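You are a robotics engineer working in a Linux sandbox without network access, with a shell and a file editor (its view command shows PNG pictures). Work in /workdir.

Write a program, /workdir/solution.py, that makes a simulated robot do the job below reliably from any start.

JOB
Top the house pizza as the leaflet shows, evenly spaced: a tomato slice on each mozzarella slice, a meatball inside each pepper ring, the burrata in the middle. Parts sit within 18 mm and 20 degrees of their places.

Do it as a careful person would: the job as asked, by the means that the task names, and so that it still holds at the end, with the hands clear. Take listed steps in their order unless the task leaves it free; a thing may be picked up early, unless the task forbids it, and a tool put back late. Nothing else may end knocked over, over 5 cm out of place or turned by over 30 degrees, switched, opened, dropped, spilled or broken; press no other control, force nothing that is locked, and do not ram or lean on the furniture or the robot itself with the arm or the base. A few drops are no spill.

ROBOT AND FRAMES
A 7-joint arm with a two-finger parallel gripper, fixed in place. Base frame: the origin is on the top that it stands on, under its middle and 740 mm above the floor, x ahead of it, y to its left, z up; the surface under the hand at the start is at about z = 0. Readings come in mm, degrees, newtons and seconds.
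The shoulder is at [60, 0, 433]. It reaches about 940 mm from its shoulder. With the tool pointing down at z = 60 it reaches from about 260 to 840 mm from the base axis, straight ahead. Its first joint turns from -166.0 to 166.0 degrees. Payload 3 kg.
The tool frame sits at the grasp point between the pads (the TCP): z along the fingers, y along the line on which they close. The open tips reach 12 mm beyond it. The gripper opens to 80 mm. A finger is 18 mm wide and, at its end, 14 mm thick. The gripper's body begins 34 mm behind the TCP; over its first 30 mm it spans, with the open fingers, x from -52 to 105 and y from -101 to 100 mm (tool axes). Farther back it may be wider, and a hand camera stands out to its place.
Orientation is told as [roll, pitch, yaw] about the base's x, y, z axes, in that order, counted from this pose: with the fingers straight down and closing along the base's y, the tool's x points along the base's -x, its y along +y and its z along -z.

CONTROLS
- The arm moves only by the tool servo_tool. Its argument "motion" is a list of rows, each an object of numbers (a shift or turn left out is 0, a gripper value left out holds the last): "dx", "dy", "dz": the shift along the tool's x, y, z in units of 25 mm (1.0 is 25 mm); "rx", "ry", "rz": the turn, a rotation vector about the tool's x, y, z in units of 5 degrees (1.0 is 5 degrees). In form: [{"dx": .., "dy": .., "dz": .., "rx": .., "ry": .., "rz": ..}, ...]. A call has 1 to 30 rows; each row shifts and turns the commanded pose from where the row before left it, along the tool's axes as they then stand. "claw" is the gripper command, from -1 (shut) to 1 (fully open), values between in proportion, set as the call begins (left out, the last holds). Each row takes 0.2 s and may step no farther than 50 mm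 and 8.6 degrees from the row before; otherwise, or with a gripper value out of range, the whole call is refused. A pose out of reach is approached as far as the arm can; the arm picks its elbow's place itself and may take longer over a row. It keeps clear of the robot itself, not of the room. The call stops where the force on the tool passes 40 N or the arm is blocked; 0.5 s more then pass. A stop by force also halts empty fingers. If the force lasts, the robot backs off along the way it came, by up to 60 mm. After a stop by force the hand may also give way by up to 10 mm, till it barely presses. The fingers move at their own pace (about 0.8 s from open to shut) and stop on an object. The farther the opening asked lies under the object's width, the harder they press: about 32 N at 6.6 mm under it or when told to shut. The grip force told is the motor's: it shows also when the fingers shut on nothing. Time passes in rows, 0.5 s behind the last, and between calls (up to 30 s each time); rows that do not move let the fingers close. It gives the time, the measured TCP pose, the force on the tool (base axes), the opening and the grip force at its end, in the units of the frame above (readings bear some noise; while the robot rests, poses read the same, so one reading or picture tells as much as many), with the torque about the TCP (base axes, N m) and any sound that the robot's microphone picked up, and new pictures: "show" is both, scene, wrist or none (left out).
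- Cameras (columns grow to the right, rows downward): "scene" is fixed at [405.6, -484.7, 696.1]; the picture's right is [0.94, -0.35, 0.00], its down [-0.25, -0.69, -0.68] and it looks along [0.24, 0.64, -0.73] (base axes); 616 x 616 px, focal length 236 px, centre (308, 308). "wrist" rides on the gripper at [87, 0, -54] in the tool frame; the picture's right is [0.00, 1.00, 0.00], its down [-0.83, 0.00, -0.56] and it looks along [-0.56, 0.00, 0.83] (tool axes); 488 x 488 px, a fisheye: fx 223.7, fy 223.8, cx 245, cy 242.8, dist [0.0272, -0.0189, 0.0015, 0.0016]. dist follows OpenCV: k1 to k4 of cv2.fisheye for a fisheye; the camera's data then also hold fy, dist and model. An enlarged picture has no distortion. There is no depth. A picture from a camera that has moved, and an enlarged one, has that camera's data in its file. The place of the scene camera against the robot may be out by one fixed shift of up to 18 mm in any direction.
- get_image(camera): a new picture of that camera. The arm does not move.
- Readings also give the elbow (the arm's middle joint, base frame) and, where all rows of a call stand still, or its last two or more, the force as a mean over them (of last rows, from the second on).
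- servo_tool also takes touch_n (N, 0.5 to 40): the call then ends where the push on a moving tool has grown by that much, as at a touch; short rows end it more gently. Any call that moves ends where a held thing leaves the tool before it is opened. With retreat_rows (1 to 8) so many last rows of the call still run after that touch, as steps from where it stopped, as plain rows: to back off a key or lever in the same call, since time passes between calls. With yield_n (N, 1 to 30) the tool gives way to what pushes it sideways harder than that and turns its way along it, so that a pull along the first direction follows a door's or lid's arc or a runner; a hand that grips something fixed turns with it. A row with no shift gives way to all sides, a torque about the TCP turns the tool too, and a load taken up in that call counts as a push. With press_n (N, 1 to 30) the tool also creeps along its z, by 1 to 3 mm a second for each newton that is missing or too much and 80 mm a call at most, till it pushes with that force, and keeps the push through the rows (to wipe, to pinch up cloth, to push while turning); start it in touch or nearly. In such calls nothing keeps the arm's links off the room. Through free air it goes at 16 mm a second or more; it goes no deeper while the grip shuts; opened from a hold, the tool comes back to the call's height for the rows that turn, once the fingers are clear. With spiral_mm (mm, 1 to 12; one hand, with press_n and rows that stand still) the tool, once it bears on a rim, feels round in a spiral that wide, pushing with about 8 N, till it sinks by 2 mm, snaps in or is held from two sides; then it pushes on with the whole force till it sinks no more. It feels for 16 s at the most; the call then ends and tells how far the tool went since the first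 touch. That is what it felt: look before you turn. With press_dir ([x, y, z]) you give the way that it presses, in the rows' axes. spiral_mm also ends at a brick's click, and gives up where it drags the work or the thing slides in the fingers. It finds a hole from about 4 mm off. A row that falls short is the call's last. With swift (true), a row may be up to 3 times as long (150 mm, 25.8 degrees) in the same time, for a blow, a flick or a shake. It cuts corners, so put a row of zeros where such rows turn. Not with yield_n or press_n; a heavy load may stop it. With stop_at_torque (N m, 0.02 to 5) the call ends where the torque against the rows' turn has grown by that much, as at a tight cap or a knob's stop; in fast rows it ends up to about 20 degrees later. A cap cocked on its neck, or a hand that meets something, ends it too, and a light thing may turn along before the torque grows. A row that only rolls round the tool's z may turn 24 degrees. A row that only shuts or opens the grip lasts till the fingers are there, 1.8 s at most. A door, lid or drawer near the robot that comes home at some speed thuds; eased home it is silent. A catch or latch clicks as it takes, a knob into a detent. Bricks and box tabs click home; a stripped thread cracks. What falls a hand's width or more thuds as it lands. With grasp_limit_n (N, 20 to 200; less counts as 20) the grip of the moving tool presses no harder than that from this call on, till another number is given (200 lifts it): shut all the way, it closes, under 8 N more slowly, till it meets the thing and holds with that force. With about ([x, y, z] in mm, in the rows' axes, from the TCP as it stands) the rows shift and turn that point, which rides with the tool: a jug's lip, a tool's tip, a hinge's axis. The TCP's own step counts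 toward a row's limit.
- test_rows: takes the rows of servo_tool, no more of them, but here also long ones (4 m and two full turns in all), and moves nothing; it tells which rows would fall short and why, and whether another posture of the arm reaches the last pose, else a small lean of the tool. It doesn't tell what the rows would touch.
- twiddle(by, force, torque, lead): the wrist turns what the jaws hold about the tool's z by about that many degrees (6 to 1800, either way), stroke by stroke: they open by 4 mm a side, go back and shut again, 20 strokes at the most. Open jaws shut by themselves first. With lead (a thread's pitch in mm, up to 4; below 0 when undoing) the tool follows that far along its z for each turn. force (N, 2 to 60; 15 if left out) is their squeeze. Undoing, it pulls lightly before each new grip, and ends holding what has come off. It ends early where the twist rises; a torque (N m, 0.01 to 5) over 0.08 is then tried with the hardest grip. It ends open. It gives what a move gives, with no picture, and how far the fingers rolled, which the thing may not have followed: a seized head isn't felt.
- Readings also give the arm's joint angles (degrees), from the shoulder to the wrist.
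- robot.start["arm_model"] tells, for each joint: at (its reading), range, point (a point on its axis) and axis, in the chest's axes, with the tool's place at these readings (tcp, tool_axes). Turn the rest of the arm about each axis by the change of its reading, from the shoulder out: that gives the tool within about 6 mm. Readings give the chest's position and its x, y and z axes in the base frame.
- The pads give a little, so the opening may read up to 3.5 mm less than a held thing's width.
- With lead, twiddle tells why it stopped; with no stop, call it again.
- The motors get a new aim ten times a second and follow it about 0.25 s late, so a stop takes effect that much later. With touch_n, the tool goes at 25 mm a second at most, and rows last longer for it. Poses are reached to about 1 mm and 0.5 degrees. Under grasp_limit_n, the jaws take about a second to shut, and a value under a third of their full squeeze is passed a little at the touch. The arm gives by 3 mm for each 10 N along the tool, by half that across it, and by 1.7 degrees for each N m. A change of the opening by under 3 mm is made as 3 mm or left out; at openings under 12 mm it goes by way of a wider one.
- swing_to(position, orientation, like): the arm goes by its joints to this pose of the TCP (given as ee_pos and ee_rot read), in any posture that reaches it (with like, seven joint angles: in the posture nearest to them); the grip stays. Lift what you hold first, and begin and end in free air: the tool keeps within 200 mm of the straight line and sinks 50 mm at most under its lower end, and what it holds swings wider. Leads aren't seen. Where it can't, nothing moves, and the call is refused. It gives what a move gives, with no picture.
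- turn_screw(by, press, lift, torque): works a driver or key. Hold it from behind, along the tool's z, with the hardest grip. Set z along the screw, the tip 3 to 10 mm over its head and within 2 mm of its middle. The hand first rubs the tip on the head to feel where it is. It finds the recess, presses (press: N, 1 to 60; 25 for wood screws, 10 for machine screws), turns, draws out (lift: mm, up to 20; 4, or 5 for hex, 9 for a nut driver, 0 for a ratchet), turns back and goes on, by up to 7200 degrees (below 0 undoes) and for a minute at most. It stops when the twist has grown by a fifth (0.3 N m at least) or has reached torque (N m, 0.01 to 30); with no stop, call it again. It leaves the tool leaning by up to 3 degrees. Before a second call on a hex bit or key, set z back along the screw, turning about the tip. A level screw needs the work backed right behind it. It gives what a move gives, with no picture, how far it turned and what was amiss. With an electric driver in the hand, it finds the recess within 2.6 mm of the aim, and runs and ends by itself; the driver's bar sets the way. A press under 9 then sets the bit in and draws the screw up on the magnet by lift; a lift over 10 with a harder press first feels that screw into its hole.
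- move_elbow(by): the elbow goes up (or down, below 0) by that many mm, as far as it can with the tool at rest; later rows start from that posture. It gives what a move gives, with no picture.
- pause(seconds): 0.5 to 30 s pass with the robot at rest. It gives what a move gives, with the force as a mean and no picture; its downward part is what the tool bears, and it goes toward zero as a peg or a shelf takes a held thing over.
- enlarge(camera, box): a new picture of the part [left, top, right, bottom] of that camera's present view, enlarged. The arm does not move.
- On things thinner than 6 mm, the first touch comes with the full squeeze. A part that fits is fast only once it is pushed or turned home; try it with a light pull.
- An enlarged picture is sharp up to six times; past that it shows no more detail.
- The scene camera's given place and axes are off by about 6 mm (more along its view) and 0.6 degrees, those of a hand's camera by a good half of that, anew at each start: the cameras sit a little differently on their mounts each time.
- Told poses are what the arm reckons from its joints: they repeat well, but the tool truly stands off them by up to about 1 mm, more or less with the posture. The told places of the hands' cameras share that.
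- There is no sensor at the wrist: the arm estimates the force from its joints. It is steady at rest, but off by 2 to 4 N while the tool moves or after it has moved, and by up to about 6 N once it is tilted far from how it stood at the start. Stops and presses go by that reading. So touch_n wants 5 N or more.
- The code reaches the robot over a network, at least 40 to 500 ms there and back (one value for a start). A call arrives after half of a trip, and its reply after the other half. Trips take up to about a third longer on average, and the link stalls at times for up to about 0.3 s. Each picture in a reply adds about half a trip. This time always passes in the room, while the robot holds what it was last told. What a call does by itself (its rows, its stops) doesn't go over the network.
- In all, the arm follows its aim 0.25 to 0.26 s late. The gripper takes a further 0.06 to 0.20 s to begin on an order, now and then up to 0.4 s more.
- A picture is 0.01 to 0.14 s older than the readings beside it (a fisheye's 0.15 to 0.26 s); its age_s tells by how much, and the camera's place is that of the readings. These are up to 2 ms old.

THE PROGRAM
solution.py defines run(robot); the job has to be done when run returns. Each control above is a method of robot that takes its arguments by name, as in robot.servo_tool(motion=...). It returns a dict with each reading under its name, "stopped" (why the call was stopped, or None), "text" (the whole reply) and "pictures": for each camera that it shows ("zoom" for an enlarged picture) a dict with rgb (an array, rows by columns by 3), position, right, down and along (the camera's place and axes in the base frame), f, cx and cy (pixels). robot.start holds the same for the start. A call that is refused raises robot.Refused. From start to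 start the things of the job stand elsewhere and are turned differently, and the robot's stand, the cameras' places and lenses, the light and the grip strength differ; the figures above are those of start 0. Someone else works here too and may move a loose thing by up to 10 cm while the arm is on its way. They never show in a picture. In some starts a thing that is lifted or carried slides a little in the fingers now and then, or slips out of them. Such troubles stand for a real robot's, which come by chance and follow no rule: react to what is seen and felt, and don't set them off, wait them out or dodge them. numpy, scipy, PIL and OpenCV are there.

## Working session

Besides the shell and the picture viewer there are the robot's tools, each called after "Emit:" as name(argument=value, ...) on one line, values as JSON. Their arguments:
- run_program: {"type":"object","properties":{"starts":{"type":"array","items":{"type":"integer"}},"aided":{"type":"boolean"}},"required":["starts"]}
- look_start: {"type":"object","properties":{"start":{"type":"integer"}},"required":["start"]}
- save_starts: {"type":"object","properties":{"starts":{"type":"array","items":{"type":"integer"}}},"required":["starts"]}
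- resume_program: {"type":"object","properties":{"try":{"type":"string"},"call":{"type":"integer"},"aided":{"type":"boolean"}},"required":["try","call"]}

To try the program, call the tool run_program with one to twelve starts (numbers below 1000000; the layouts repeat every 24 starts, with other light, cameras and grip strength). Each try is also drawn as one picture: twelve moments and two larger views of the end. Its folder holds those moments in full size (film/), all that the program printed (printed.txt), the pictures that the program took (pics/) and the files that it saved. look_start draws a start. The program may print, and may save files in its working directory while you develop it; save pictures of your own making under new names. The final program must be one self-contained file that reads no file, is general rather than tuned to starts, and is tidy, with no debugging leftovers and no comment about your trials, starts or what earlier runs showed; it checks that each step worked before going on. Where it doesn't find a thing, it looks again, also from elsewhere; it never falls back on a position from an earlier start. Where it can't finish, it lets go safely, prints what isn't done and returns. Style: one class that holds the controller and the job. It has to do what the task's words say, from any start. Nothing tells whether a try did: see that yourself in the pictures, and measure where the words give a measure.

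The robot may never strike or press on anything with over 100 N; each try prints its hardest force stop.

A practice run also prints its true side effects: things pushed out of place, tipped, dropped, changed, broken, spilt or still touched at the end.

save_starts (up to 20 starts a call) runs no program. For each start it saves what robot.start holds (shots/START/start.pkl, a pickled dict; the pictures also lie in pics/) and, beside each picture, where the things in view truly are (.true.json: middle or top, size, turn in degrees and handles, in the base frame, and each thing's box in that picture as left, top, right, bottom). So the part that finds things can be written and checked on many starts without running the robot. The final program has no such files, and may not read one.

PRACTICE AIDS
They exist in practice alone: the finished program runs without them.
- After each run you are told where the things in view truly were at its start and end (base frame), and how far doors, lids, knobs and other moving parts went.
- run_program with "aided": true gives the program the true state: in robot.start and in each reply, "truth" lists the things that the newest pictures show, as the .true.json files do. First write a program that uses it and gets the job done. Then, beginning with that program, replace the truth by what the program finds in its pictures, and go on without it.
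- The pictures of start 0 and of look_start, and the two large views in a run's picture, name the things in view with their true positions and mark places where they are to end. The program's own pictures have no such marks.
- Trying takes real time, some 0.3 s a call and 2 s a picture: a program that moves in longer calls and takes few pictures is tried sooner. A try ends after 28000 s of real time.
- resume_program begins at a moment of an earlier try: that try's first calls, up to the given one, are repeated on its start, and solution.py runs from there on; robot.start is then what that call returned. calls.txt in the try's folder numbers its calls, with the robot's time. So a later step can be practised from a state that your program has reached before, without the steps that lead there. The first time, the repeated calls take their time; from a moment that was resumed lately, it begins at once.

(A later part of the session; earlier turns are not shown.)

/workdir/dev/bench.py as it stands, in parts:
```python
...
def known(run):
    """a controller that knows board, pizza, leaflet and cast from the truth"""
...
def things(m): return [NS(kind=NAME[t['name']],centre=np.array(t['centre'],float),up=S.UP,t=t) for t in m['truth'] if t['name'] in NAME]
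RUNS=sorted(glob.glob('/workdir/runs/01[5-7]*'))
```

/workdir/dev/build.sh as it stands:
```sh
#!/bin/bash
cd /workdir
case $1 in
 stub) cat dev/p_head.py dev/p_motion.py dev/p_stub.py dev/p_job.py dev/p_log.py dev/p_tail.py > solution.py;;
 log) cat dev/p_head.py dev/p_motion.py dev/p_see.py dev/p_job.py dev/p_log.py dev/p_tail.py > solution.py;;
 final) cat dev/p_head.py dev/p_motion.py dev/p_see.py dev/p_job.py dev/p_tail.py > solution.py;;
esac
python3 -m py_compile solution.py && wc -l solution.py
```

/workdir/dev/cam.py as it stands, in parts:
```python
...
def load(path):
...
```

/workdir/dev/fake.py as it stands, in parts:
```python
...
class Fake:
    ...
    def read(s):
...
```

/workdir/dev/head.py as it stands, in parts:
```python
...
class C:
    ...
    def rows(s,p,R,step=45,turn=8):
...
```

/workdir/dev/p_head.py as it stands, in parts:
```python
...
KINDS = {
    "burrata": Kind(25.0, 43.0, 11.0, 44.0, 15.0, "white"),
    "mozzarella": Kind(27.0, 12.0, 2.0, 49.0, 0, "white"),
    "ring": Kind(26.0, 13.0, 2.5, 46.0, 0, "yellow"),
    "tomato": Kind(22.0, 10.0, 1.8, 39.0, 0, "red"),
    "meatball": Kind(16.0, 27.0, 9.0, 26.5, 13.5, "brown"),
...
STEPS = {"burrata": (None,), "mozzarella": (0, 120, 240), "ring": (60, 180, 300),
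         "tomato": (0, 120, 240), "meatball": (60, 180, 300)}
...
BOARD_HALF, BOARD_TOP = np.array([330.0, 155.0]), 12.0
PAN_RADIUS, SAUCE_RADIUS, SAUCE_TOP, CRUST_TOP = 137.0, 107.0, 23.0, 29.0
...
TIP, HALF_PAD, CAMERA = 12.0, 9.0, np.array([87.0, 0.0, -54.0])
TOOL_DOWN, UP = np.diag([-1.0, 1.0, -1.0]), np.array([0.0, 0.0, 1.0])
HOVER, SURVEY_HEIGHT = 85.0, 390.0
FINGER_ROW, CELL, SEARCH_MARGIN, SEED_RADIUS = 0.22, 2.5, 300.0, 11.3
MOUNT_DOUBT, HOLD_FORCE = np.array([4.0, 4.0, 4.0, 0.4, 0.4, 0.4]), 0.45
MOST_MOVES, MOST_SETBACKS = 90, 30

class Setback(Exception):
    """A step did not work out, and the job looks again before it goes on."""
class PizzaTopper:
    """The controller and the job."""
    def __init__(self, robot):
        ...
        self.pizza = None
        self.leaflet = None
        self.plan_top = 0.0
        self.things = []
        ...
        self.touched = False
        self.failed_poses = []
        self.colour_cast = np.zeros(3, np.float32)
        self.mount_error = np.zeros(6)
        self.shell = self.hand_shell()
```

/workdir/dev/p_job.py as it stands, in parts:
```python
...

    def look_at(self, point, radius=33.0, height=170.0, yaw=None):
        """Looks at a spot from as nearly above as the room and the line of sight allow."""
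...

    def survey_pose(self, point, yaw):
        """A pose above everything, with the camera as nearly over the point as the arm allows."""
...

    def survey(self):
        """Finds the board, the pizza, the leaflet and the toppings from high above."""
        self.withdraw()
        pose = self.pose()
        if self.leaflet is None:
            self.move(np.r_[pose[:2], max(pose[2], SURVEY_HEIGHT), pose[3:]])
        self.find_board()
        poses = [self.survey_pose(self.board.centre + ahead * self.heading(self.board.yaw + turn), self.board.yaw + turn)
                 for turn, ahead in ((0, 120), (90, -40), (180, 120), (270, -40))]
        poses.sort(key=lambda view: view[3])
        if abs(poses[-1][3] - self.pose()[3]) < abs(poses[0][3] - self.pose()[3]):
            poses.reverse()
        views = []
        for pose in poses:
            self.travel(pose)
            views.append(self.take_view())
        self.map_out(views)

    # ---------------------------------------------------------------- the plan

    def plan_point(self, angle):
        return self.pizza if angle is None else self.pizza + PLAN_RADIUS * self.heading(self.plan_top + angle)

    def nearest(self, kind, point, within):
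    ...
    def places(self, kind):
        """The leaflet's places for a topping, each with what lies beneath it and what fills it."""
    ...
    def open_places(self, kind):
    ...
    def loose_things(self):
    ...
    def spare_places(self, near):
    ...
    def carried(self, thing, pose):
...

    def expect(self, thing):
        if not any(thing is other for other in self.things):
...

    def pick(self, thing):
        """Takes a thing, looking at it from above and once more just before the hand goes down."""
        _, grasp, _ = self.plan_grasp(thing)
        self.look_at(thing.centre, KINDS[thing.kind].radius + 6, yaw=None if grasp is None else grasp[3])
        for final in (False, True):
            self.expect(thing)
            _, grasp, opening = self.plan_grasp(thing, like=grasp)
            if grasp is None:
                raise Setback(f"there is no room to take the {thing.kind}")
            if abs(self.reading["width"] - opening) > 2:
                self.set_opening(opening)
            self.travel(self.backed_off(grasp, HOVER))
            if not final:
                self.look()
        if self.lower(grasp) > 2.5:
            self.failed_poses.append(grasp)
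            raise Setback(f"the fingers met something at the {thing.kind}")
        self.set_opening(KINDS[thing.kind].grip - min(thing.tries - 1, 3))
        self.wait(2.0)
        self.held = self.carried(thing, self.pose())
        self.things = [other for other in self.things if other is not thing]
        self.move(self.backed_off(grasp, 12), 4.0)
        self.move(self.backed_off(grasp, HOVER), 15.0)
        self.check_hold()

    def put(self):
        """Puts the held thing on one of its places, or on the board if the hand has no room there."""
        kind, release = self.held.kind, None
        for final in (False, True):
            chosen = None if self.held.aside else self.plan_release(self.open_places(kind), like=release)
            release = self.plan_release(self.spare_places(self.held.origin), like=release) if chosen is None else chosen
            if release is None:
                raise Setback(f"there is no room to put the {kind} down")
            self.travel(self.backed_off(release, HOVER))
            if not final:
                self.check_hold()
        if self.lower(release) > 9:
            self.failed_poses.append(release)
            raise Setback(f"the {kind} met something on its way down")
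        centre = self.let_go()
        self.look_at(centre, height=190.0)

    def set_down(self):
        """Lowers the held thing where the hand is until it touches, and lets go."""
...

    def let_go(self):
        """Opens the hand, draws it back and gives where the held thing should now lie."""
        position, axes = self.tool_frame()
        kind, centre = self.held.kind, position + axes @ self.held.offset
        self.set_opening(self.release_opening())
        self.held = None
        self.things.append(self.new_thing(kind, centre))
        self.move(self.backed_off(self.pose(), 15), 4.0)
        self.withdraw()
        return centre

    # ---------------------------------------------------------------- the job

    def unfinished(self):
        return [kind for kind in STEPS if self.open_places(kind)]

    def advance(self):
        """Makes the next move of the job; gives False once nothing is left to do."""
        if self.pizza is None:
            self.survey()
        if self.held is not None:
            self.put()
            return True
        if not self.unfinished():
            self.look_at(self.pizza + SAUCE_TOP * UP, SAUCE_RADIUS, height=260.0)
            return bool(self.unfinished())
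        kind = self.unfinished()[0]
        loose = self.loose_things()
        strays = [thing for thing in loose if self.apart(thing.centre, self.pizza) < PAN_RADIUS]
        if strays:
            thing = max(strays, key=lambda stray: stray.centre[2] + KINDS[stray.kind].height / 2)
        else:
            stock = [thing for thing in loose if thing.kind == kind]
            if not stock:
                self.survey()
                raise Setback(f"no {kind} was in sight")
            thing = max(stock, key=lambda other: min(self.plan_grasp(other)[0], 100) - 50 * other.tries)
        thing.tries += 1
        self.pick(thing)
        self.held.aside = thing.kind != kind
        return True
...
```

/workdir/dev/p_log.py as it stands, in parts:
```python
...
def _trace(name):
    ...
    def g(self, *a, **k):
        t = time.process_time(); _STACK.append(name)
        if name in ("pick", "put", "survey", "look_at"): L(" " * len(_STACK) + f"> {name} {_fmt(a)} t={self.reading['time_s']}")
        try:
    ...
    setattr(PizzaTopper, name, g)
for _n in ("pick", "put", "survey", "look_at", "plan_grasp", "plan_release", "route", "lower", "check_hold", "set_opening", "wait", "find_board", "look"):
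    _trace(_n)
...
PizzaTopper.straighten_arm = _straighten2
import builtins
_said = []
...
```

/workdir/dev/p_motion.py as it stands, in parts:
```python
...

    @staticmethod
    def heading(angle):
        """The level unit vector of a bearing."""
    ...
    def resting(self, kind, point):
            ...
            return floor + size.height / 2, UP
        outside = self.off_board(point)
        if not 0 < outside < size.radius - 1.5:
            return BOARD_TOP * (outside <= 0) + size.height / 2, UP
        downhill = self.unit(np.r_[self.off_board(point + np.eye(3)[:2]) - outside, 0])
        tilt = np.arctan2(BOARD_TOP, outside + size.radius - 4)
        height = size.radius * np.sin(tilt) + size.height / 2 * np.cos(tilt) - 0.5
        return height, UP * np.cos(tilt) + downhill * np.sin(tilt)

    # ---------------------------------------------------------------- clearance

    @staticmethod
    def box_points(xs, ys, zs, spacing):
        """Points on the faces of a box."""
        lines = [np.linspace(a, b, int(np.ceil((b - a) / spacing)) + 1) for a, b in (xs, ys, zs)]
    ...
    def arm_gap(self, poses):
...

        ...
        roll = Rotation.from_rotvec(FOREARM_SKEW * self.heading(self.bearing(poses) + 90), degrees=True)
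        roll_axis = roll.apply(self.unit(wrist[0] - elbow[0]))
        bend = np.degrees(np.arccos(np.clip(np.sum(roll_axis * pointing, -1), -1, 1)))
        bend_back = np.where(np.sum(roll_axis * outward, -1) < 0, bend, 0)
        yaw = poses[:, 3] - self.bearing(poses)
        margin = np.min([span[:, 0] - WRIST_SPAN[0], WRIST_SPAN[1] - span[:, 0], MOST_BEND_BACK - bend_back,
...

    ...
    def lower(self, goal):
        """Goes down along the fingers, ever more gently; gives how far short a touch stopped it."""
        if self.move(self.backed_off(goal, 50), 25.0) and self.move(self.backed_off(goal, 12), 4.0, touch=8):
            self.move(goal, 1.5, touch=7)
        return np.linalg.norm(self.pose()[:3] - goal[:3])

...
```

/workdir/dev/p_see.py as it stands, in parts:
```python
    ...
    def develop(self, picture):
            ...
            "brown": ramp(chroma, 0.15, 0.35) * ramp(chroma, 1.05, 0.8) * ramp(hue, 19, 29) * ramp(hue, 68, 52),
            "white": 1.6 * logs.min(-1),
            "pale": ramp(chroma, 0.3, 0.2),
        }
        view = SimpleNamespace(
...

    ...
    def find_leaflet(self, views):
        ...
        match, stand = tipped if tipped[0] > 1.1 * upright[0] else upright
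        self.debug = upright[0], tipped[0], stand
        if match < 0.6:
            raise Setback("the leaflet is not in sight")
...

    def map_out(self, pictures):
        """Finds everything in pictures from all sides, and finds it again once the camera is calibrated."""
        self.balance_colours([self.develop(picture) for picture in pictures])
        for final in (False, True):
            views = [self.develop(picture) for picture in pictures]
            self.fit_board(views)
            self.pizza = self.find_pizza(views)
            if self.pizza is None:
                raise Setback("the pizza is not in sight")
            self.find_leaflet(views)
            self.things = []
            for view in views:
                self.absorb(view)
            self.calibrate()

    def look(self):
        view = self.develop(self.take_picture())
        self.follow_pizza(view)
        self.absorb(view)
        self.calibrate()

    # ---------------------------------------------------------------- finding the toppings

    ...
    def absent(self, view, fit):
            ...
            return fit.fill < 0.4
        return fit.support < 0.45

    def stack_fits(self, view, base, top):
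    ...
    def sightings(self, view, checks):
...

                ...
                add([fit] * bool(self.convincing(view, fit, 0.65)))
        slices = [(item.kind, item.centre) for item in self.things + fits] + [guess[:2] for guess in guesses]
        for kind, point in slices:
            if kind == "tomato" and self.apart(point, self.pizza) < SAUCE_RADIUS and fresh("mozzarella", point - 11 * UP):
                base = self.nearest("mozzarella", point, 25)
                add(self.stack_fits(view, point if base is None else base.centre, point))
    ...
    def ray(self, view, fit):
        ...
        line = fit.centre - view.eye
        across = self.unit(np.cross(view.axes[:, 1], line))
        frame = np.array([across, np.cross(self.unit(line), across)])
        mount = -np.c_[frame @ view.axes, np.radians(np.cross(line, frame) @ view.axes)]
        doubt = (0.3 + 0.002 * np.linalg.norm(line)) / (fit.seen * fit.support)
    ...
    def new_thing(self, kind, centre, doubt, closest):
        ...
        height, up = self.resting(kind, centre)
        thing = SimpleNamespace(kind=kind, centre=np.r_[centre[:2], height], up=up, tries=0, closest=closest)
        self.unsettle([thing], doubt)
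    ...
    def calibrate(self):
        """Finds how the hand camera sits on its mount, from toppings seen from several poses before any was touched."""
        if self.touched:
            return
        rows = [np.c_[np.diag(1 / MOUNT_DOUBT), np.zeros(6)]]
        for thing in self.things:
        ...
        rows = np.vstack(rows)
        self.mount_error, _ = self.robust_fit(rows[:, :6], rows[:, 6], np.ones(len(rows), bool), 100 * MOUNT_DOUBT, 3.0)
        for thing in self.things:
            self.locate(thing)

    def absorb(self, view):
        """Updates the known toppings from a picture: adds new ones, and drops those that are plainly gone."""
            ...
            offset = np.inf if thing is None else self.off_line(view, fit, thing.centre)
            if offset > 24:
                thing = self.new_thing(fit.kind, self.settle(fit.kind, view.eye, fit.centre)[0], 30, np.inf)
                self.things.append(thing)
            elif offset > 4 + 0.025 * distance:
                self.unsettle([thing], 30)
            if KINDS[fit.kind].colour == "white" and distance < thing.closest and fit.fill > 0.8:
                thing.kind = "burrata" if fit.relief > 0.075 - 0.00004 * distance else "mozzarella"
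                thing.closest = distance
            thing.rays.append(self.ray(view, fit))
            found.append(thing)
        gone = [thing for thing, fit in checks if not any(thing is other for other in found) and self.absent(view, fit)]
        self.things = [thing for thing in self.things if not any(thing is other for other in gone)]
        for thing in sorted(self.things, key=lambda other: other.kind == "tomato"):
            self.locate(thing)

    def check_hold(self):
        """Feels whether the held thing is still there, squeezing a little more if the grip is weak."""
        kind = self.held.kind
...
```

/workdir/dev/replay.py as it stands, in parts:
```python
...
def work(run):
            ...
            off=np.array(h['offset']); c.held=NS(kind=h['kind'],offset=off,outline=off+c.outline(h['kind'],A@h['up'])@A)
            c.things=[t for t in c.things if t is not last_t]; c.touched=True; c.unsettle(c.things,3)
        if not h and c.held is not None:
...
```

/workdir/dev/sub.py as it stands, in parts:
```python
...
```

View /workdir/dev/m.png

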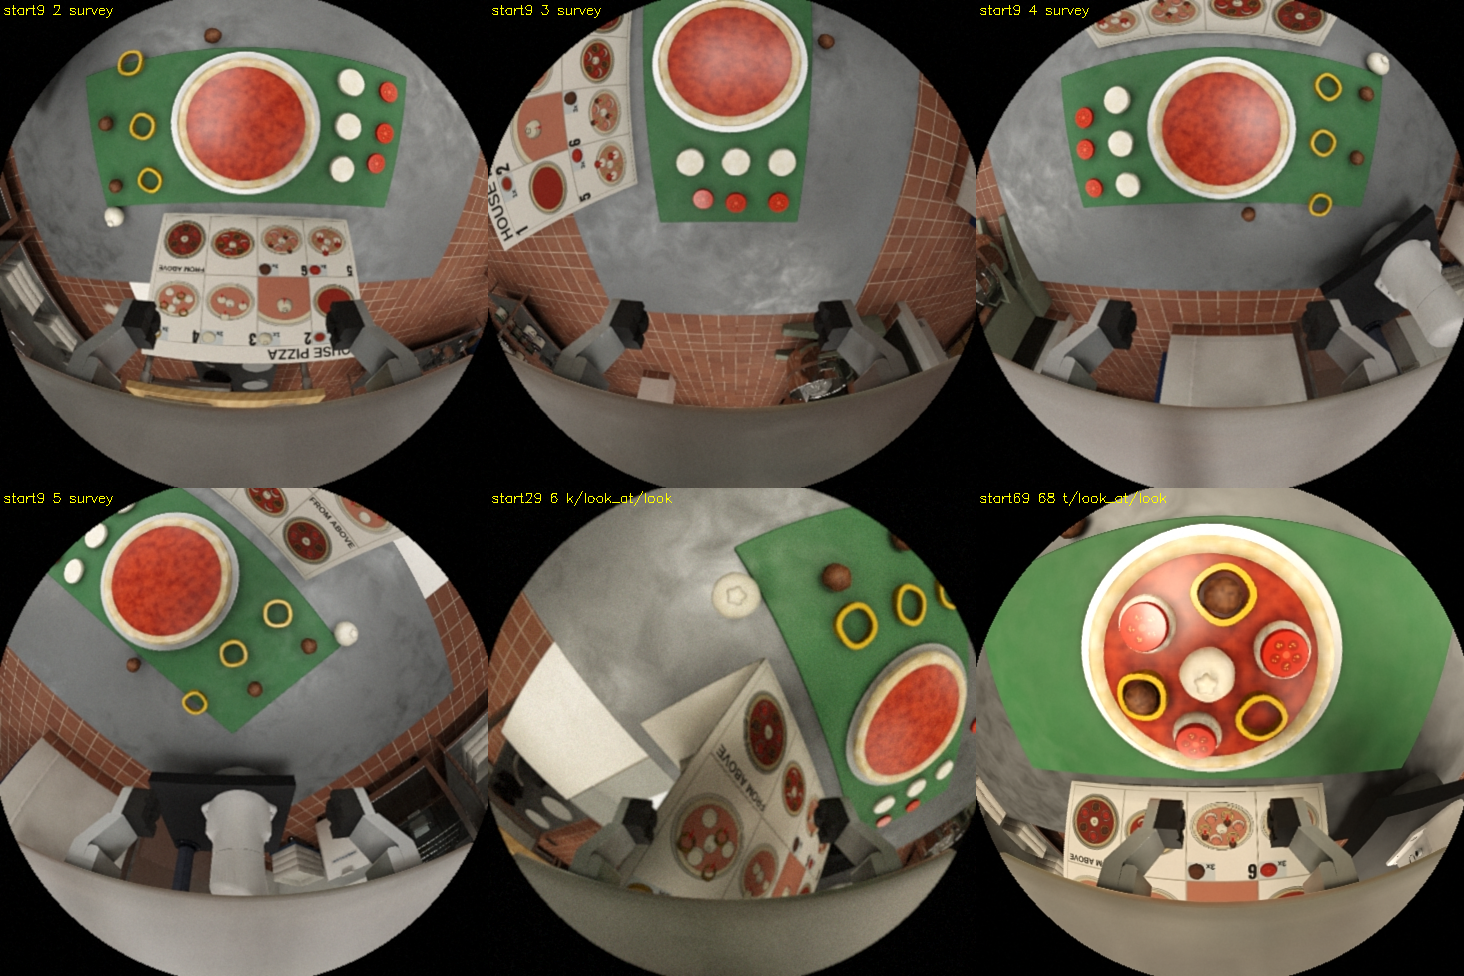

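```bash
cd /workdir; python3 - <<'E'
import sys; sys.path.insert(0,'dev')
from bench import *; from truths import *
c=S.PizzaTopper(NS(start={})); rows=[]
for s in range(24):
    T=layout(s); b=[t for t in T if t['name']=='topping board'][0]; c.board=NS(centre=np.r_[b['centre'][:2],0.],yaw=b['yaw'])
    for t in T:
        if t['name'] in NAME:
            k=NAME[t['name']]; p=np.array(t['centre']); o=c.off_board(p)
            if -4<o<S.KINDS[k].radius+3:
                z,up=c.resting(k,p); rows.append((k,round(float(o),1),f"L{s} z{p[2]:.0f}/{z:.0f} t{t['tilt']}/{np.degrees(np.arccos(up[2])):.0f}"))
for k in S.KINDS: print(k,' | '.join(f"{o} {s}" for kk,o,s in sorted(rows) if kk==k))
E
```

```text
burrata -3.0 L17 z34/34 t0/0 | -3.0 L3 z34/34 t0/0 | 17.0 L20 z27/28 t37/18 | 18.9 L14 z26/27 t28/17 | 23.2 L9 z25/27 t16/15 | 24.0 L4 z25/22 t14/0 | 24.0 L5 z22/22 t0/0 | 24.0 L8 z25/22 t15/0
mozzarella 4.8 L23 z16/16 t27/23 | 5.0 L17 z16/16 t27/23 | 20.0 L6 z13/13 t16/16 | 22.0 L20 z12/12 t15/15 | 27.0 L7 z6/6 t0/0
ring 
tomato -4.0 L17 z17/17 t0/0 | -3.0 L0 z17/17 t0/0 | 19.0 L18 z11/11 t18/18
meatball -3.0 L1 z26/26 t0/0 | 16.8 L16 z14/14 t0/0 | 17.5 L23 z14/14 t0/0
```

```bash
cd /workdir/dev; python3 - <<'E'
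from sub import *
between('p_motion.py','        outside = self.off_board(point)\n','    # ---------------------------------------------------------------- clearance','''        outside = self.off_board(point)
        if outside < 0.3 * size.radius * bool(size.belly):
            return BOARD_TOP + size.height / 2, UP
        if size.belly:
            tilt = np.radians(np.clip(3.6 * (size.radius + 1.5 - outside), 0, 40))
            height = size.height / 2 + 9 * tilt
        else:
            tilt = np.arctan2(BOARD_TOP, outside + size.radius - 4) * (outside < size.radius - 1.5)
            height = (size.radius - 1.5) * np.sin(tilt) + size.height / 2 * np.cos(tilt)
        downhill = self.unit(np.r_[self.off_board(point + np.eye(3)[:2]) - outside, 0])
        return height, UP * np.cos(tilt) + downhill * np.sin(tilt)

''')
sub('p_see.py',('''            "white": 1.6 * logs.min(-1),
            "pale": ramp(chroma, 0.3, 0.2),
''','''            "white": 1.6 * logs.min(-1) + CREAM * ramp(warm, 0, 0.1) * ramp(chroma, 0.35, 0.2),
            "pale": ramp(chroma, 0.3, 0.2),
'''),
('''        across = self.unit(np.cross(view.axes[:, 1], line))
        frame = np.array([across, np.cross(self.unit(line), across)])
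        mount''','''        across = self.heading(self.bearing(fit.centre, view.eye) + 90)
        frame = np.array([across, np.cross(self.unit(line), across) / (1 + 6 * self.slant(view, fit.centre) ** 4)])
        mount'''),
('up=up, tries=0, closest=closest)','up=up, tries=0, closest=closest, missed=None)'),
('''        return fit.support < 0.45
''','''        if fit.kind == "mozzarella" and self.nearest("tomato", fit.centre, 25):
            return fit.pale_rim < 0.08
        return fit.support < 0.45
'''),
('''        slices = [(item.kind, item.centre) for item in self.things + fits] + [guess[:2] for guess in guesses]
''','''        slices = [(item.kind, item.centre) for item in self.things + fits]
        if min(self.surplus("tomato"), self.surplus("mozzarella")) < 0:
            slices += [guess[:2] for guess in guesses]
'''),
('''            thing.rays.append(self.ray(view, fit))
''','''            thing.rays.append(self.ray(view, fit))
            thing.missed = None
'''),
('''        gone = [thing for thing, fit in checks if not any(thing is other for other in found) and self.absent(view, fit)]
        self.things = [thing for thing in self.things if not any(thing is other for other in gone)]
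''','''        for thing, fit in checks:
            if not any(thing is other for other in found) and self.absent(view, fit):
                self.miss(thing, self.unit(view.eye - thing.centre))
'''),
('''    def absorb(self, view):''','''    def surplus(self, kind):
        """How many more toppings of a kind are known than the leaflet asks for."""
        return sum(item.kind == kind for item in self.things + [self.held] if item) - len(STEPS[kind])

    def forget(self, thing):
        self.things = [other for other in self.things if other is not thing]

    def miss(self, thing, direction):
        """Forgets a topping that is one too many, or that was also missed from another direction."""
        if self.surplus(thing.kind) > 0 or (thing.missed is not None and thing.missed @ direction < OTHER_VIEW):
            self.forget(thing)
        elif thing.missed is None:
            thing.missed = direction

    def absorb(self, view):'''))
sub('p_head.py',('MOUNT_DOUBT, HOLD_FORCE = np.array([4.0, 4.0, 4.0, 0.4, 0.4, 0.4]), 0.45','MOUNT_DOUBT, HOLD_FORCE = np.array([4.0, 4.0, 4.0, 0.4, 0.4, 0.4]), 0.45\nOTHER_VIEW, CREAM = np.cos(np.radians(14)), 0.4'))
E
sed -i 's/c.unsettle(c.things,3)/c.unsettle(c.things,1.5)/g; s/c.things.append(c.new_thing(t.kind,t.centre+\[1.5,-1.5,0\],6,0)); c.unsettle(c.things,1.5)/c.unsettle(c.things,1.5); c.things.append(c.new_thing(t.kind,t.centre+[1.5,-1.5,0],6,0))/' replay.py
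cat > t13.py <<'E'
from bench import *
import multiprocessing as mp
def work(a):
    run,cream=a; S.CREAM=cream; R=[]; c,M=known(run); rng=np.random.default_rng(0)
    for m in M[:34]:
        if m['held'] or 'find' in m['tag']: continue
        v=c.develop(cam.load(m['file'])); T=things(m); c.things=T
        for t in T:
            if S.KINDS[t.kind].colour=='white' and c.slant(v,t.centre)<.7:
                f=c.fit_outline(v,t.kind,t.centre+np.r_[rng.normal(0,2,2),0],c.resting(t.kind,t.centre)[1])
                if f.seen>.6: R.append((t.kind=='burrata',c.off_board(t.centre)>-20,f.support,f.relief,f.contrast))
        for kind,p in c.candidates(v):
            if kind=='mozzarella' and all(np.linalg.norm(np.cross(t.centre-v.eye,c.unit(p-v.eye)))>16 for t in T):
                f=c.fit_outline(v,kind,*c.settle(kind,v.eye,p))
                if c.convincing(v,f,0): R.append((2,0,f.support,f.relief,f.contrast))
    return R
for cream in (0,.3,.6):
    with mp.Pool(2) as P: R=np.array(sum(P.map(work,[(r,cream) for r in RUNS]),[]))
    print('cream',cream)
    for b in (0,1):
        for o in (0,1):
            A=R[(R[:,0]==b)&(R[:,1]==o)]; print('  ','mb'[b],'table' if o else '',len(A),np.percentile(A[:,2],(0,5,20,50)).round(2),np.percentile(A[:,3],(0,5,50,95,100)).round(3),np.percentile(A[:,4],(0,5)).round(2))
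    A=R[R[:,0]==2]; print('   false',len(A),np.sort(A[:,2])[-6:].round(2))
E
time OMP_NUM_THREADS=1 python3 t13.py
```

```text
cream 0
   m  263 [0.62 0.86 0.98 1.  ] [0.001 0.022 0.032 0.047 0.282] [1.12 1.58]
   m table 26 [0.58 0.66 0.8  0.98] [0.002 0.01  0.032 0.055 0.082] [0.75 0.76]
   b  54 [0.94 0.98 1.   1.  ] [0.051 0.076 0.126 0.207 0.222] [1.45 1.51]
   b table 90 [0.52 0.54 0.6  0.79] [0.068 0.084 0.123 0.16  0.184] [0.36 0.37]
   false 182 [0.57 0.57 0.57 0.6  0.68 0.7 ]
cream 0.3
   m  263 [0.71 0.88 0.98 1.  ] [0.004 0.006 0.013 0.029 0.061] [1.34 1.71]
   m table 26 [0.69 0.83 0.85 1.  ] [0.005 0.005 0.011 0.022 0.036] [0.77 0.83]
   b  54 [0.94 1.   1.   1.  ] [0.031 0.054 0.104 0.198 0.212] [1.53 1.67]
   b table 90 [0.79 0.88 0.92 0.95] [0.052 0.059 0.094 0.139 0.182] [0.48 0.49]
   false 143 [0.57 0.57 0.57 0.57 0.6  0.7 ]
cream 0.6
   m  263 [0.65 0.87 0.98 1.  ] [0.012 0.018 0.027 0.043 0.085] [1.51 1.81]
   m table 26 [0.75 0.84 0.92 1.  ] [0.011 0.019 0.029 0.042 0.061] [0.76 0.86]
   b  54 [0.91 1.   1.   1.  ] [0.026 0.046 0.092 0.191 0.204] [1.6  1.84]
   b table 90 [0.81 0.9  0.94 0.96] [0.034 0.047 0.073 0.131 0.181] [0.61 0.62]
   false 142 [0.56 0.57 0.57 0.57 0.65 0.7 ]
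real	1m11.328s
user	2m14.494s
sys	0m1.690s
```

```bash
cd /workdir/dev; python3 - <<'E'
from sub import *
sub('p_head.py',('OTHER_VIEW, CREAM = np.cos(np.radians(14)), 0.4','OTHER_VIEW = 14.0'),
 ('MOST_MOVES, MOST_SETBACKS = 90, 30','MOST_MOVES, MOST_SETBACKS, MOST_SEARCHES = 90, 30, 3'),
 ('        self.failed_poses = []\n','        self.failed_poses = []\n        self.failed_searches = 0\n'))
sub('p_see.py',('CREAM *','0.3 *'),('fit.relief > 0.075 - 0.00004 * distance','fit.relief > 0.046'),
('''(thing.missed is not None and thing.missed @ direction < OTHER_VIEW)''','''(thing.missed is not None and self.angle(thing.missed, direction) > OTHER_VIEW)'''),
('self.miss(thing, self.unit(view.eye - thing.centre))','self.miss(thing, view.eye - thing.centre)'),
('if offset > 24:','if offset > 28:'),('elif offset > 4 + 0.025 * distance:','elif offset > (4 + 0.025 * distance) * (1 if self.touched else 2):'),
('        self.debug = upright[0], tipped[0], stand\n',''))
between('p_see.py','    def map_out(self, pictures):','    # ---------------------------------------------------------------- finding the toppings','''    def map_out(self, pictures):
        """Finds everything in pictures from all sides, and finds it anew once the camera is calibrated."""
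        self.balance_colours([self.develop(picture) for picture in pictures])
        for _ in range(2):
            views = [self.develop(picture) for picture in pictures]
            self.fit_board(views)
            self.pizza = self.find_pizza(views)
            if self.pizza is None:
                self.leaflet = None
                raise Setback("the pizza is not in sight")
            self.find_leaflet(views)
            self.things = []
            for picture in pictures:
                self.absorb(self.develop(picture))

    def look(self):
        view = self.develop(self.take_picture())
        self.follow_pizza(view)
        self.absorb(view)

''')
sub('p_see.py',('''        for thing in sorted(self.things, key=lambda other: other.kind == "tomato"):
            self.locate(thing)
''','''        if not self.touched:
            self.calibrate()
        for thing in sorted(self.things, key=lambda other: other.kind == "tomato"):
            self.locate(thing)
'''),('''        if self.touched:
            return
''',''),('''100 * MOUNT_DOUBT, 3.0)
        for thing in self.things:
            self.locate(thing)
''','''100 * MOUNT_DOUBT, 3.0)
'''))
s=open('p_see.py').read(); i=s.index('\n    def check_hold'); hold=s[i:]; open('p_see.py','w').write(s[:i])
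sub('p_motion.py',('''    @staticmethod
    def apart(points''','''    def angle(self, vectors, other):
        return np.degrees(np.arccos(np.clip(np.sum(self.unit(vectors) * self.unit(other), -1), -1, 1)))

    @staticmethod
    def apart(points'''),
('''        roll_axis = roll.apply(self.unit(wrist[0] - elbow[0]))
        bend = np.degrees(np.arccos(np.clip(np.sum(roll_axis * pointing, -1), -1, 1)))
        bend_back = np.where(np.sum(roll_axis * outward, -1) < 0, bend, 0)
''','''        roll_axis = roll.apply(wrist[0] - elbow[0])
        bend_back = np.where(np.sum(roll_axis * outward, -1) < 0, self.angle(roll_axis, pointing), 0)
'''),
('''gives how far short a touch stopped it."""
''','''gives how far short a touch stopped it."""
        self.touched = True
        self.unsettle(self.things, 1.5)
'''))
between('p_job.py','    def look_at(self','    def survey_pose','''    def look_at(self, point, radius=33.0, height=170.0, yaw=None, avoid=None):
        """Looks at a spot from as nearly above as room and sight allow, but not from the direction to avoid."""
        yaws, leans, rise, aside, angle = self.combinations(
            range(0, 360, 20), (0, 20), (0, 70, 160, 250), (0, 0.15, 0.35, 0.55), range(0, 360, 60))
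        eyes = point + (height + rise)[:, None] * (UP + aside[:, None] * self.heading(angle))
        poses = self.poses_for(eyes, CAMERA, np.c_[yaws, leans, 0 * yaws])
        sight = np.einsum("nij,ni->nj", self.axes(poses), point - eyes)
        ahead = np.degrees(np.arctan2(-sight[:, 0], sight[:, 2]))
        rim = point + radius * self.heading(np.arange(0, 360, 45))
        hidden = 1 - self.in_sight(eyes[:, None], rim).mean(1)
        costs = (60 * aside + 0.08 * rise + 0.4 * leans + 150 * hidden
                 + 0.08 * np.abs(poses[:, 3] - (self.pose()[3] if yaw is None else yaw)))
        costs[(ahead < -12) | (ahead > 34)] = np.inf
        if avoid is not None:
            costs += 100 * (self.angle(eyes - point, avoid) < OTHER_VIEW + 4)
        _, index = self.best_pose(poses, costs, 80, approach=(0, -15))
        if index is None:
            raise Setback("there is no place to look from")
        self.travel(poses[index])
        self.look()

    def clear_doubts(self):
        """Looks from another direction at each topping on the pizza that a picture did not show."""
        for thing in list(self.things):
            if thing.missed is not None and self.knows(thing) and self.apart(thing.centre, self.pizza) < PAN_RADIUS:
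                self.look_at(thing.centre, avoid=thing.missed)
                thing.missed = None

    def search(self, kind):
        """Looks for a missing topping on the pizza and all around the board, each time from other places."""
        along, across = self.combinations((-390, -130, 130, 390), (-170, 170))
        spots = (self.board.centre + along[:, None] * self.heading(self.board.yaw)
                 + across[:, None] * self.heading(self.board.yaw + 90))
        spots = [self.pizza, *spots[np.argsort(self.apart(spots, self.pose()))]]
        for spot in spots:
            shift = 45 * self.failed_searches * self.heading(120.0 * self.failed_searches)
            self.attempt(self.look_at, spot + shift + SAUCE_TOP * UP, 60.0, 240.0)
            if self.surplus(kind) >= 0:
                return
        self.failed_searches += 1
        raise Setback(f"a {kind} is not to be found")

''')
between('p_job.py','    def survey(self):','    # ---------------------------------------------------------------- the plan','''    def survey(self):
        """Finds the board, the pizza, the leaflet and the toppings from high above."""
        pose = self.pose()
        self.move(np.r_[pose[:2], max(pose[2], SURVEY_HEIGHT), pose[3:]])
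        try:
            self.find_board()
            yaws = self.board.yaw + 30 * self.failed_searches + np.arange(0, 360, 90)
            poses = sorted((self.survey_pose(self.board.centre + ahead * self.heading(yaw), yaw)
                            for yaw, ahead in zip(yaws, (120, -40, 120, -40))), key=lambda view: view[3])
            if abs(poses[-1][3] - self.pose()[3]) < abs(poses[0][3] - self.pose()[3]):
                poses.reverse()
            pictures = []
            for pose in poses:
                self.travel(pose)
                pictures.append(self.take_picture())
            self.map_out(pictures)
        except Setback:
            self.leaflet = None
            self.failed_searches += 1
            raise

''')
sub('p_see.py',('''                self.leaflet = None
                raise Setback("the pizza''','''                raise Setback("the pizza'''),
('''    def forget(self, thing):''','''    def knows(self, thing):
        return any(thing is other for other in self.things)

    def forget(self, thing):'''))
between('p_job.py','    def expect(self, thing):','    def set_down(self):',hold.lstrip('\n')+'''
    def pick(self, thing):
        """Takes a thing, looking at it from above and once more just before the hand goes down."""
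        _, grasp, _ = self.plan_grasp(thing)
        self.look_at(thing.centre, KINDS[thing.kind].radius + 6, yaw=None if grasp is None else grasp[3])
        for final in (False, True):
            if not any(thing is other for other in self.wanted()):
                raise Setback(f"the {thing.kind} is not as it seemed")
            _, grasp, opening = self.plan_grasp(thing, like=grasp)
            if grasp is None:
                raise Setback(f"there is no room to take the {thing.kind}")
            if abs(self.reading["width"] - opening) > 2:
                self.set_opening(opening)
            self.travel(self.backed_off(grasp, HOVER))
            if not final:
                self.look()
        if self.lower(grasp) > 2.5:
            self.failed_poses.append(grasp)
            raise Setback(f"the fingers met something at the {thing.kind}")
        self.set_opening(KINDS[thing.kind].grip)
        self.wait(2.0)
        self.held = self.carried(thing, self.pose())
        self.forget(thing)
        self.check_hold()
        self.move(self.backed_off(grasp, 12), 4.0)
        self.move(self.backed_off(grasp, HOVER), 15.0)
        self.check_hold()

    def put(self):
        """Puts the held thing on one of its places, or on the board if it is not its turn or has no room there."""
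        kind, release = self.held.kind, None
        for final in (False, True):
            in_turn = not self.held.aside and self.unfinished()[:1] == [kind]
            chosen = self.plan_release(self.open_places(kind), like=release) if in_turn else None
            release = self.plan_release(self.spare_places(self.held.origin), like=release) if chosen is None else chosen
            if release is None:
                raise Setback(f"there is no room to put the {kind} down")
            self.travel(self.backed_off(release, HOVER))
            self.check_hold()
            if not final:
                self.look()
        if self.lower(release) > 9:
            self.failed_poses.append(release)
            raise Setback(f"the {kind} met something on its way down")
        thing = self.let_go()
        self.look_at(thing.centre, height=190.0)
        if len(thing.rays) == 1 and thing.missed is None:
            thing.missed = UP
        self.clear_doubts()

''')
between('p_job.py','    def let_go(self):',None,'''    def let_go(self):
        """Opens the hand, draws it back and gives the thing as it should now lie."""
        position, axes = self.tool_frame()
        thing = self.new_thing(self.held.kind, position + axes @ self.held.offset, 6, 0)
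        self.set_opening(self.release_opening())
        self.held = None
        self.things.append(thing)
        self.move(self.backed_off(self.pose(), 15), 4.0)
        self.withdraw()
        return thing

    # ---------------------------------------------------------------- the job

    def unfinished(self):
        return [kind for kind in STEPS if self.leaflet is None or self.open_places(kind)]

    def wanted(self):
        """The toppings to take next: the topmost of those that lie amiss on the pizza, else the step's own."""
        loose = self.loose_things()
        strays = [thing for thing in loose if self.apart(thing.centre, self.pizza) < PAN_RADIUS]
        covered = [other for thing in strays for other in self.stack(thing)[1:]]
        return ([thing for thing in strays if not any(thing is other for other in covered)]
                or [thing for thing in loose if [thing.kind] == self.unfinished()[:1]])

    def advance(self):
        """Makes the next move of the job; gives False once nothing is left to do."""
        if self.leaflet is None:
            self.survey()
        elif self.held is not None:
            self.put()
        elif not self.unfinished():
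            self.look_at(self.pizza + SAUCE_TOP * UP, SAUCE_RADIUS, height=260.0)
            self.clear_doubts()
            return bool(self.unfinished())
        elif self.wanted():
            thing = max(self.wanted(), key=lambda other: min(self.plan_grasp(other)[0], 100) - 50 * other.tries)
            thing.tries += 1
            self.pick(thing)
        else:
            self.search(self.unfinished()[0])
        return True

    def attempt(self, step, *arguments):
        """Runs a step, and gives None if it met a setback."""
        try:
            return step(*arguments)
        except (Setback, self.robot.Refused) as setback:
            print(f"Setback: {setback}.")
            return None

    def run(self):
        setbacks = 0
        for _ in range(MOST_MOVES):
            more = self.attempt(self.advance)
            if more is None:
                setbacks += 1
                self.attempt(self.withdraw)
                if self.leaflet is not None:
                    self.attempt(self.look)
            if more is False or setbacks > MOST_SETBACKS or self.failed_searches >= MOST_SEARCHES:
                break
        self.finish()

    def finish(self):
        """Puts down whatever is still held, takes the hand clear and tells what is not done."""
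        if self.held is not None:
            self.held.aside = True
            self.attempt(self.put)
        if self.held is not None:
            self.attempt(self.set_down)
        self.attempt(self.withdraw)
        left = self.unfinished()
        print("Not done: " + ", ".join(left) if left else "The pizza is topped.")
''')
E
time OMP_NUM_THREADS=1 python3 replay.py
```

```text
/015_start1 6s n=13 mean [ 1.1 -0.9 -0.3] max [2.1 2.6 0.5] board [ 1.4 -0.4] 0.1 pizza [ 1.4 -0.4] mount [ 0.55 -3.79  3.6   0.19 -0.26  0.1 ]
     0.20s grasp mean [-0.6 -0.5 -0.3 -0.9] max [1.5 1.2 0.5 1.8] mount [ 0.96 -3.63  1.38  0.06 -0.28  0.07]
/015_start4 7s n=13 mean [ 3.3 -1.3 -0.4] max [5.3 2.3 1.7] board [ 3.4 -1.5] 0.0 pizza [ 3.3 -1.5] mount [ 1.08  1.58 -3.81 -0.15 -0.11  0.39]
     0.20s grasp mean [-0.4  0.2 -0.4 -0.2] max [2.5 2.2 2.3 1.8] mount [ 0.78  0.38 -4.48 -0.32 -0.02  0.32]
     6:off mozzarella [520. 546.   6.] [ 5.  0. -0.]
     40:new ring [305. 689.  19.]
016_start10 6s n=13 mean [ 0.1 -2.1 -0.3] max [1.6 3.7 1.5] board [ 0.2 -1.6] 0.0 pizza [ 0.3 -1.6] mount [-0.94 -0.32  0.38  0.13  0.   -0.05]
     0.20s grasp mean [-1.4 -0.4 -0.3 -0.5] max [2.2 1.3 1.5 2.8] mount [-1.53 -0.81 -2.09 -0.1   0.04  0.02]
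     46:new tomato [267. 104.  17.]
016_start14 7s n=13 mean [-1.  -1.1 -0.2] max [3.4 3.4 0.6] board [-3.  -2.1] -0.1 pizza [-1.2 -1.9] mount [ 3.23 -0.86 -1.98  0.1  -0.04 -0.23]
     0.21s grasp mean [-0.9  0.5 -0.2 -1.6] max [1.7 1.1 0.5 2.6] mount [ 3.32 -0.72 -3.08  0.05 -0.02 -0.28]
     40:new ring [413.  83.  19.]
016_start22 6s n=13 mean [-1.3 -0.9 -0.3] max [2.2 2.2 0.5] board [-1.7 -1.2] 0.1 pizza [-0.9 -0.8] mount [ 0.18 -1.31  1.06  0.06  0.02 -0.11]
     0.20s grasp mean [ 0.7  0.8 -0.3 -0.8] max [2.  1.4 0.5 1.5] mount [-0.21 -1.75 -0.8  -0.11  0.09 -0.13]
/016_start5 7s n=13 mean [ 0.5 -1.5 -0.1] max [1.6 4.1 1.5] board [ 0.7 -1.1] -0.0 pizza [ 0.8 -1.1] mount [ 1.49 -2.51 -2.18  0.08  0.09 -0.12]
     0.26s grasp mean [0. 0. 0. 0.] max [0 0 0 0] mount [ 2.69 -1.79 -3.47  0.08  0.01 -0.24]
/016_start8 7s n=13 mean [ 0.8 -1.6 -0.3] max [3.2 3.3 0.7] board [ 0.6 -1.2] -0.1 pizza [ 0.9 -1.3] mount [-2.27 -0.09  9.04 -0.13  0.19 -0.09]
     0.17s grasp mean [-0.4 -1.  -0.4 -0.6] max [1.4 2.1 2.1 1.7] mount [-2.79 -0.35  8.75 -0.19  0.27 -0.09]
/016_start9 7s n=14 mean [ 0.1 -1.4 -0.3] max [1.8 3.  0.9] board [-0.9 -1.2] 0.0 pizza [ 0.1 -1.6] mount [ 2.56  2.56  5.96  0.07 -0.16 -0.06]
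     0.20s grasp mean [-1.4 -0.  -0.3 -1.4] max [2.3 1.6 0.8 2.6] mount [ 2.21  3.93  5.99  0.22 -0.16  0.01]
     survey:false mozzarella [ 629. -403.    6.] 643
017_start29 7s n=13 mean [-0.   0.3 -0.2] max [0.7 1.6 0.7] board [0.  0.4] -0.1 pizza [0.1 0.4] mount [-0.56 -2.59  1.78  0.15  0.38  0.01]
     0.29s grasp mean [0. 0. 0. 0.] max [0 0 0 0] mount [-0.41 -2.64  1.82  0.15  0.36  0.  ]
017_start38 6s n=13 mean [ 0.7  0.6 -0.2] max [2.3 2.6 0.7] board [-0.5  0.1] -0.2 pizza [ 0.6 -0.3] mount [ 2.25  1.82  8.8  -0.06  0.17 -0.07]
     0.18s grasp mean [-1.3  0.  -0.3 -0.8] max [2.8 1.9 0.5 1.7] mount [ 2.24  1.33  7.17 -0.22  0.23 -0.15]
     35:new ring [474.  21.  19.]
     41:FALSE mozzarella [286. 185.  12.]
017_start46 7s n=13 mean [-0.8 -1.6 -0.3] max [1.9 3.5 0.5] board [-0.7 -1.7] 0.0 pizza [-0.2 -1.3] mount [ 0.57  0.54 -0.25 -0.09  0.29 -0.05]
     0.20s grasp mean [-0.2  0.7 -0.2 -1. ] max [1.2 2.5 0.5 2.8] mount [ 0.91  0.03 -1.31 -0.21  0.31 -0.15]
     15:new mozzarella [521.  72.  29.]
     24:new mozzarella [ 581. -161.    6.]
017_start69 7s n=13 mean [ 1.1 -0.  -0.2] max [2.5 1.1 0.5] board [1.1 0.2] 0.1 pizza [ 1.3 -0. ] mount [-0.92 -1.47  4.77  0.08  0.1   0.19]
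     0.20s grasp mean [-0.5 -0.5 -0.3 -0.5] max [2.  1.4 0.5 2. ] mount [-1.79 -0.81  3.62  0.07  0.15  0.31]
     survey:false mozzarella [180. 729.  18.] 434
     survey:missing burrata [182. 723.  34.]
     73:new meatball [551. 640.  13.]
burrata 10 [-1.2  0.2 -0.5 -1.4] [1.3 1.3 0.7 1. ]
mozzarella 30 [-0.5 -0.5 -0.  -0.8] [0.7 0.8 0.  0.7]
ring 30 [-0.9 -0.5 -0.5 -0.7] [0.5 0.9 0.  0.5]
tomato 24 [-0.1 -0.5 -0.  -0.6] [0.9 0.9 0.  0.8]
meatball 20 [-1.   0.5 -0.5 -0.7] [0.9 1.1 0.2 1.1]
real	1m48.606s
user	3m29.771s
sys	0m2.276s
```

```bash
cd /workdir/dev; python3 - <<'E'
from sub import *
sub('p_job.py',('''        """Looks for a missing topping on the pizza and all around the board, each time from other places."""''','''        """Looks for a missing topping among those of its colour, on the pizza and all around the board."""'''),
('''        spots = [self.pizza, *spots[np.argsort(self.apart(spots, self.pose()))]]
        for spot in spots:
            shift = 45 * self.failed_searches * self.heading(120.0 * self.failed_searches)
            self.attempt(self.look_at, spot + shift + SAUCE_TOP * UP, 60.0, 240.0)
''','''        alike = [thing.centre for thing in self.things
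                 if KINDS[kind].colour == KINDS[thing.kind].colour == "white" and thing.closest > 300]
        shift = 45 * self.failed_searches * self.heading(120.0 * self.failed_searches)
        for spot in [*alike, self.pizza, *spots[np.argsort(self.apart(spots, self.pose()))]]:
            self.attempt(self.look_at, np.r_[spot[:2], SAUCE_TOP] + shift, 60.0, 240.0)
'''))
sub('p_log.py',('"find_board", "look"):','"find_board", "look", "search", "clear_doubts"):'),('("pick", "put", "survey", "look_at"): L(','("pick", "put", "survey", "look_at", "search"): L('),
('import builtins','''_NAME = {"mozzarella slice": "mozzarella", "vine tomato slice": "tomato", "yellow pepper ring": "ring", "beef meatball": "meatball", "burrata": "burrata"}
_absorb = PizzaTopper.absorb
def _absorb2(self, view):
    before = list(self.things); _absorb(self, view)
    if "look" not in _STACK: return
    T = [(_NAME[t["name"]], np.array(t["centre"], float), t.get("tilt")) for t in self.reading.get("truth") or [] if t["name"] in _NAME]
    def err(t):
        e = [(t.centre - c, tilt) for k, c, tilt in T if k == t.kind]
        if not e: return None
        d, tilt = min(e, key=lambda v: np.linalg.norm(v[0])); return np.r_[d, tilt or 0]
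    for t in before:
        if not self.knows(t): L("        FORGOT", _fmt(t), "err", _fmt(err(t)))
    for t in self.things:
        e = err(t)
        if not any(t is o for o in before): L("        NEW", _fmt(t), "err", _fmt(e))
        elif t.missed is not None: L("        MISSED", _fmt(t), "err", _fmt(e))
        elif e is not None and 5.5 < np.linalg.norm(e[:3]) < 25 and len(t.rays) > 1: L("        OFF", _fmt(t), "err", _fmt(e))
PizzaTopper.absorb = _absorb2
_map_out = PizzaTopper.map_out
def _map_out2(self, pictures):
    _map_out(self, pictures)
    L("  MAP board", _fmt(self.board.centre), round(self.board.yaw, 1), "pizza", _fmt(self.pizza), "leaflet", _fmt(self.leaflet.foot), _fmt(Rotation.from_matrix(self.leaflet.axes).as_euler("ZYX", degrees=True)), "top", round(self.plan_top), "mount", _fmt(self.mount_error), {k: int(self.surplus(k)) for k in STEPS if self.surplus(k)})
    L("  " + " ".join(_fmt(t) for t in self.things))
PizzaTopper.map_out = _map_out2
_finish = PizzaTopper.finish
def _finish2(self):
    _finish(self)
    T = self.reading.get("truth") or []
    P = [np.array(t["centre"], float) for t in T if t["name"] == "sauced pizza"] or [self.pizza]
    out = []
    for kind, angles in STEPS.items():
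        for a in angles:
            p = P[0] if a is None else P[0] + 72 * self.heading(round((self.plan_top + a) / 15) * 15)
            e = [(self.apart(np.array(t["centre"]), p), t.get("tilt"), t["centre"][2]) for t in T if _NAME.get(t["name"]) == kind]
            if e: d, tilt, z = min(e); out.append(f"{kind[:2]}{d:.0f}" + (f"/t{tilt}" if tilt else ""))
    builtins.print("END", " ".join(out), "t", self.reading["time_s"], "cpu", round(time.process_time()))
PizzaTopper.finish = _finish2
import builtins'''))
E
cd ..; bash dev/build.sh log; python3 -m pyflakes solution.py 2>/dev/null | head
```

```text
1360 solution.py
```

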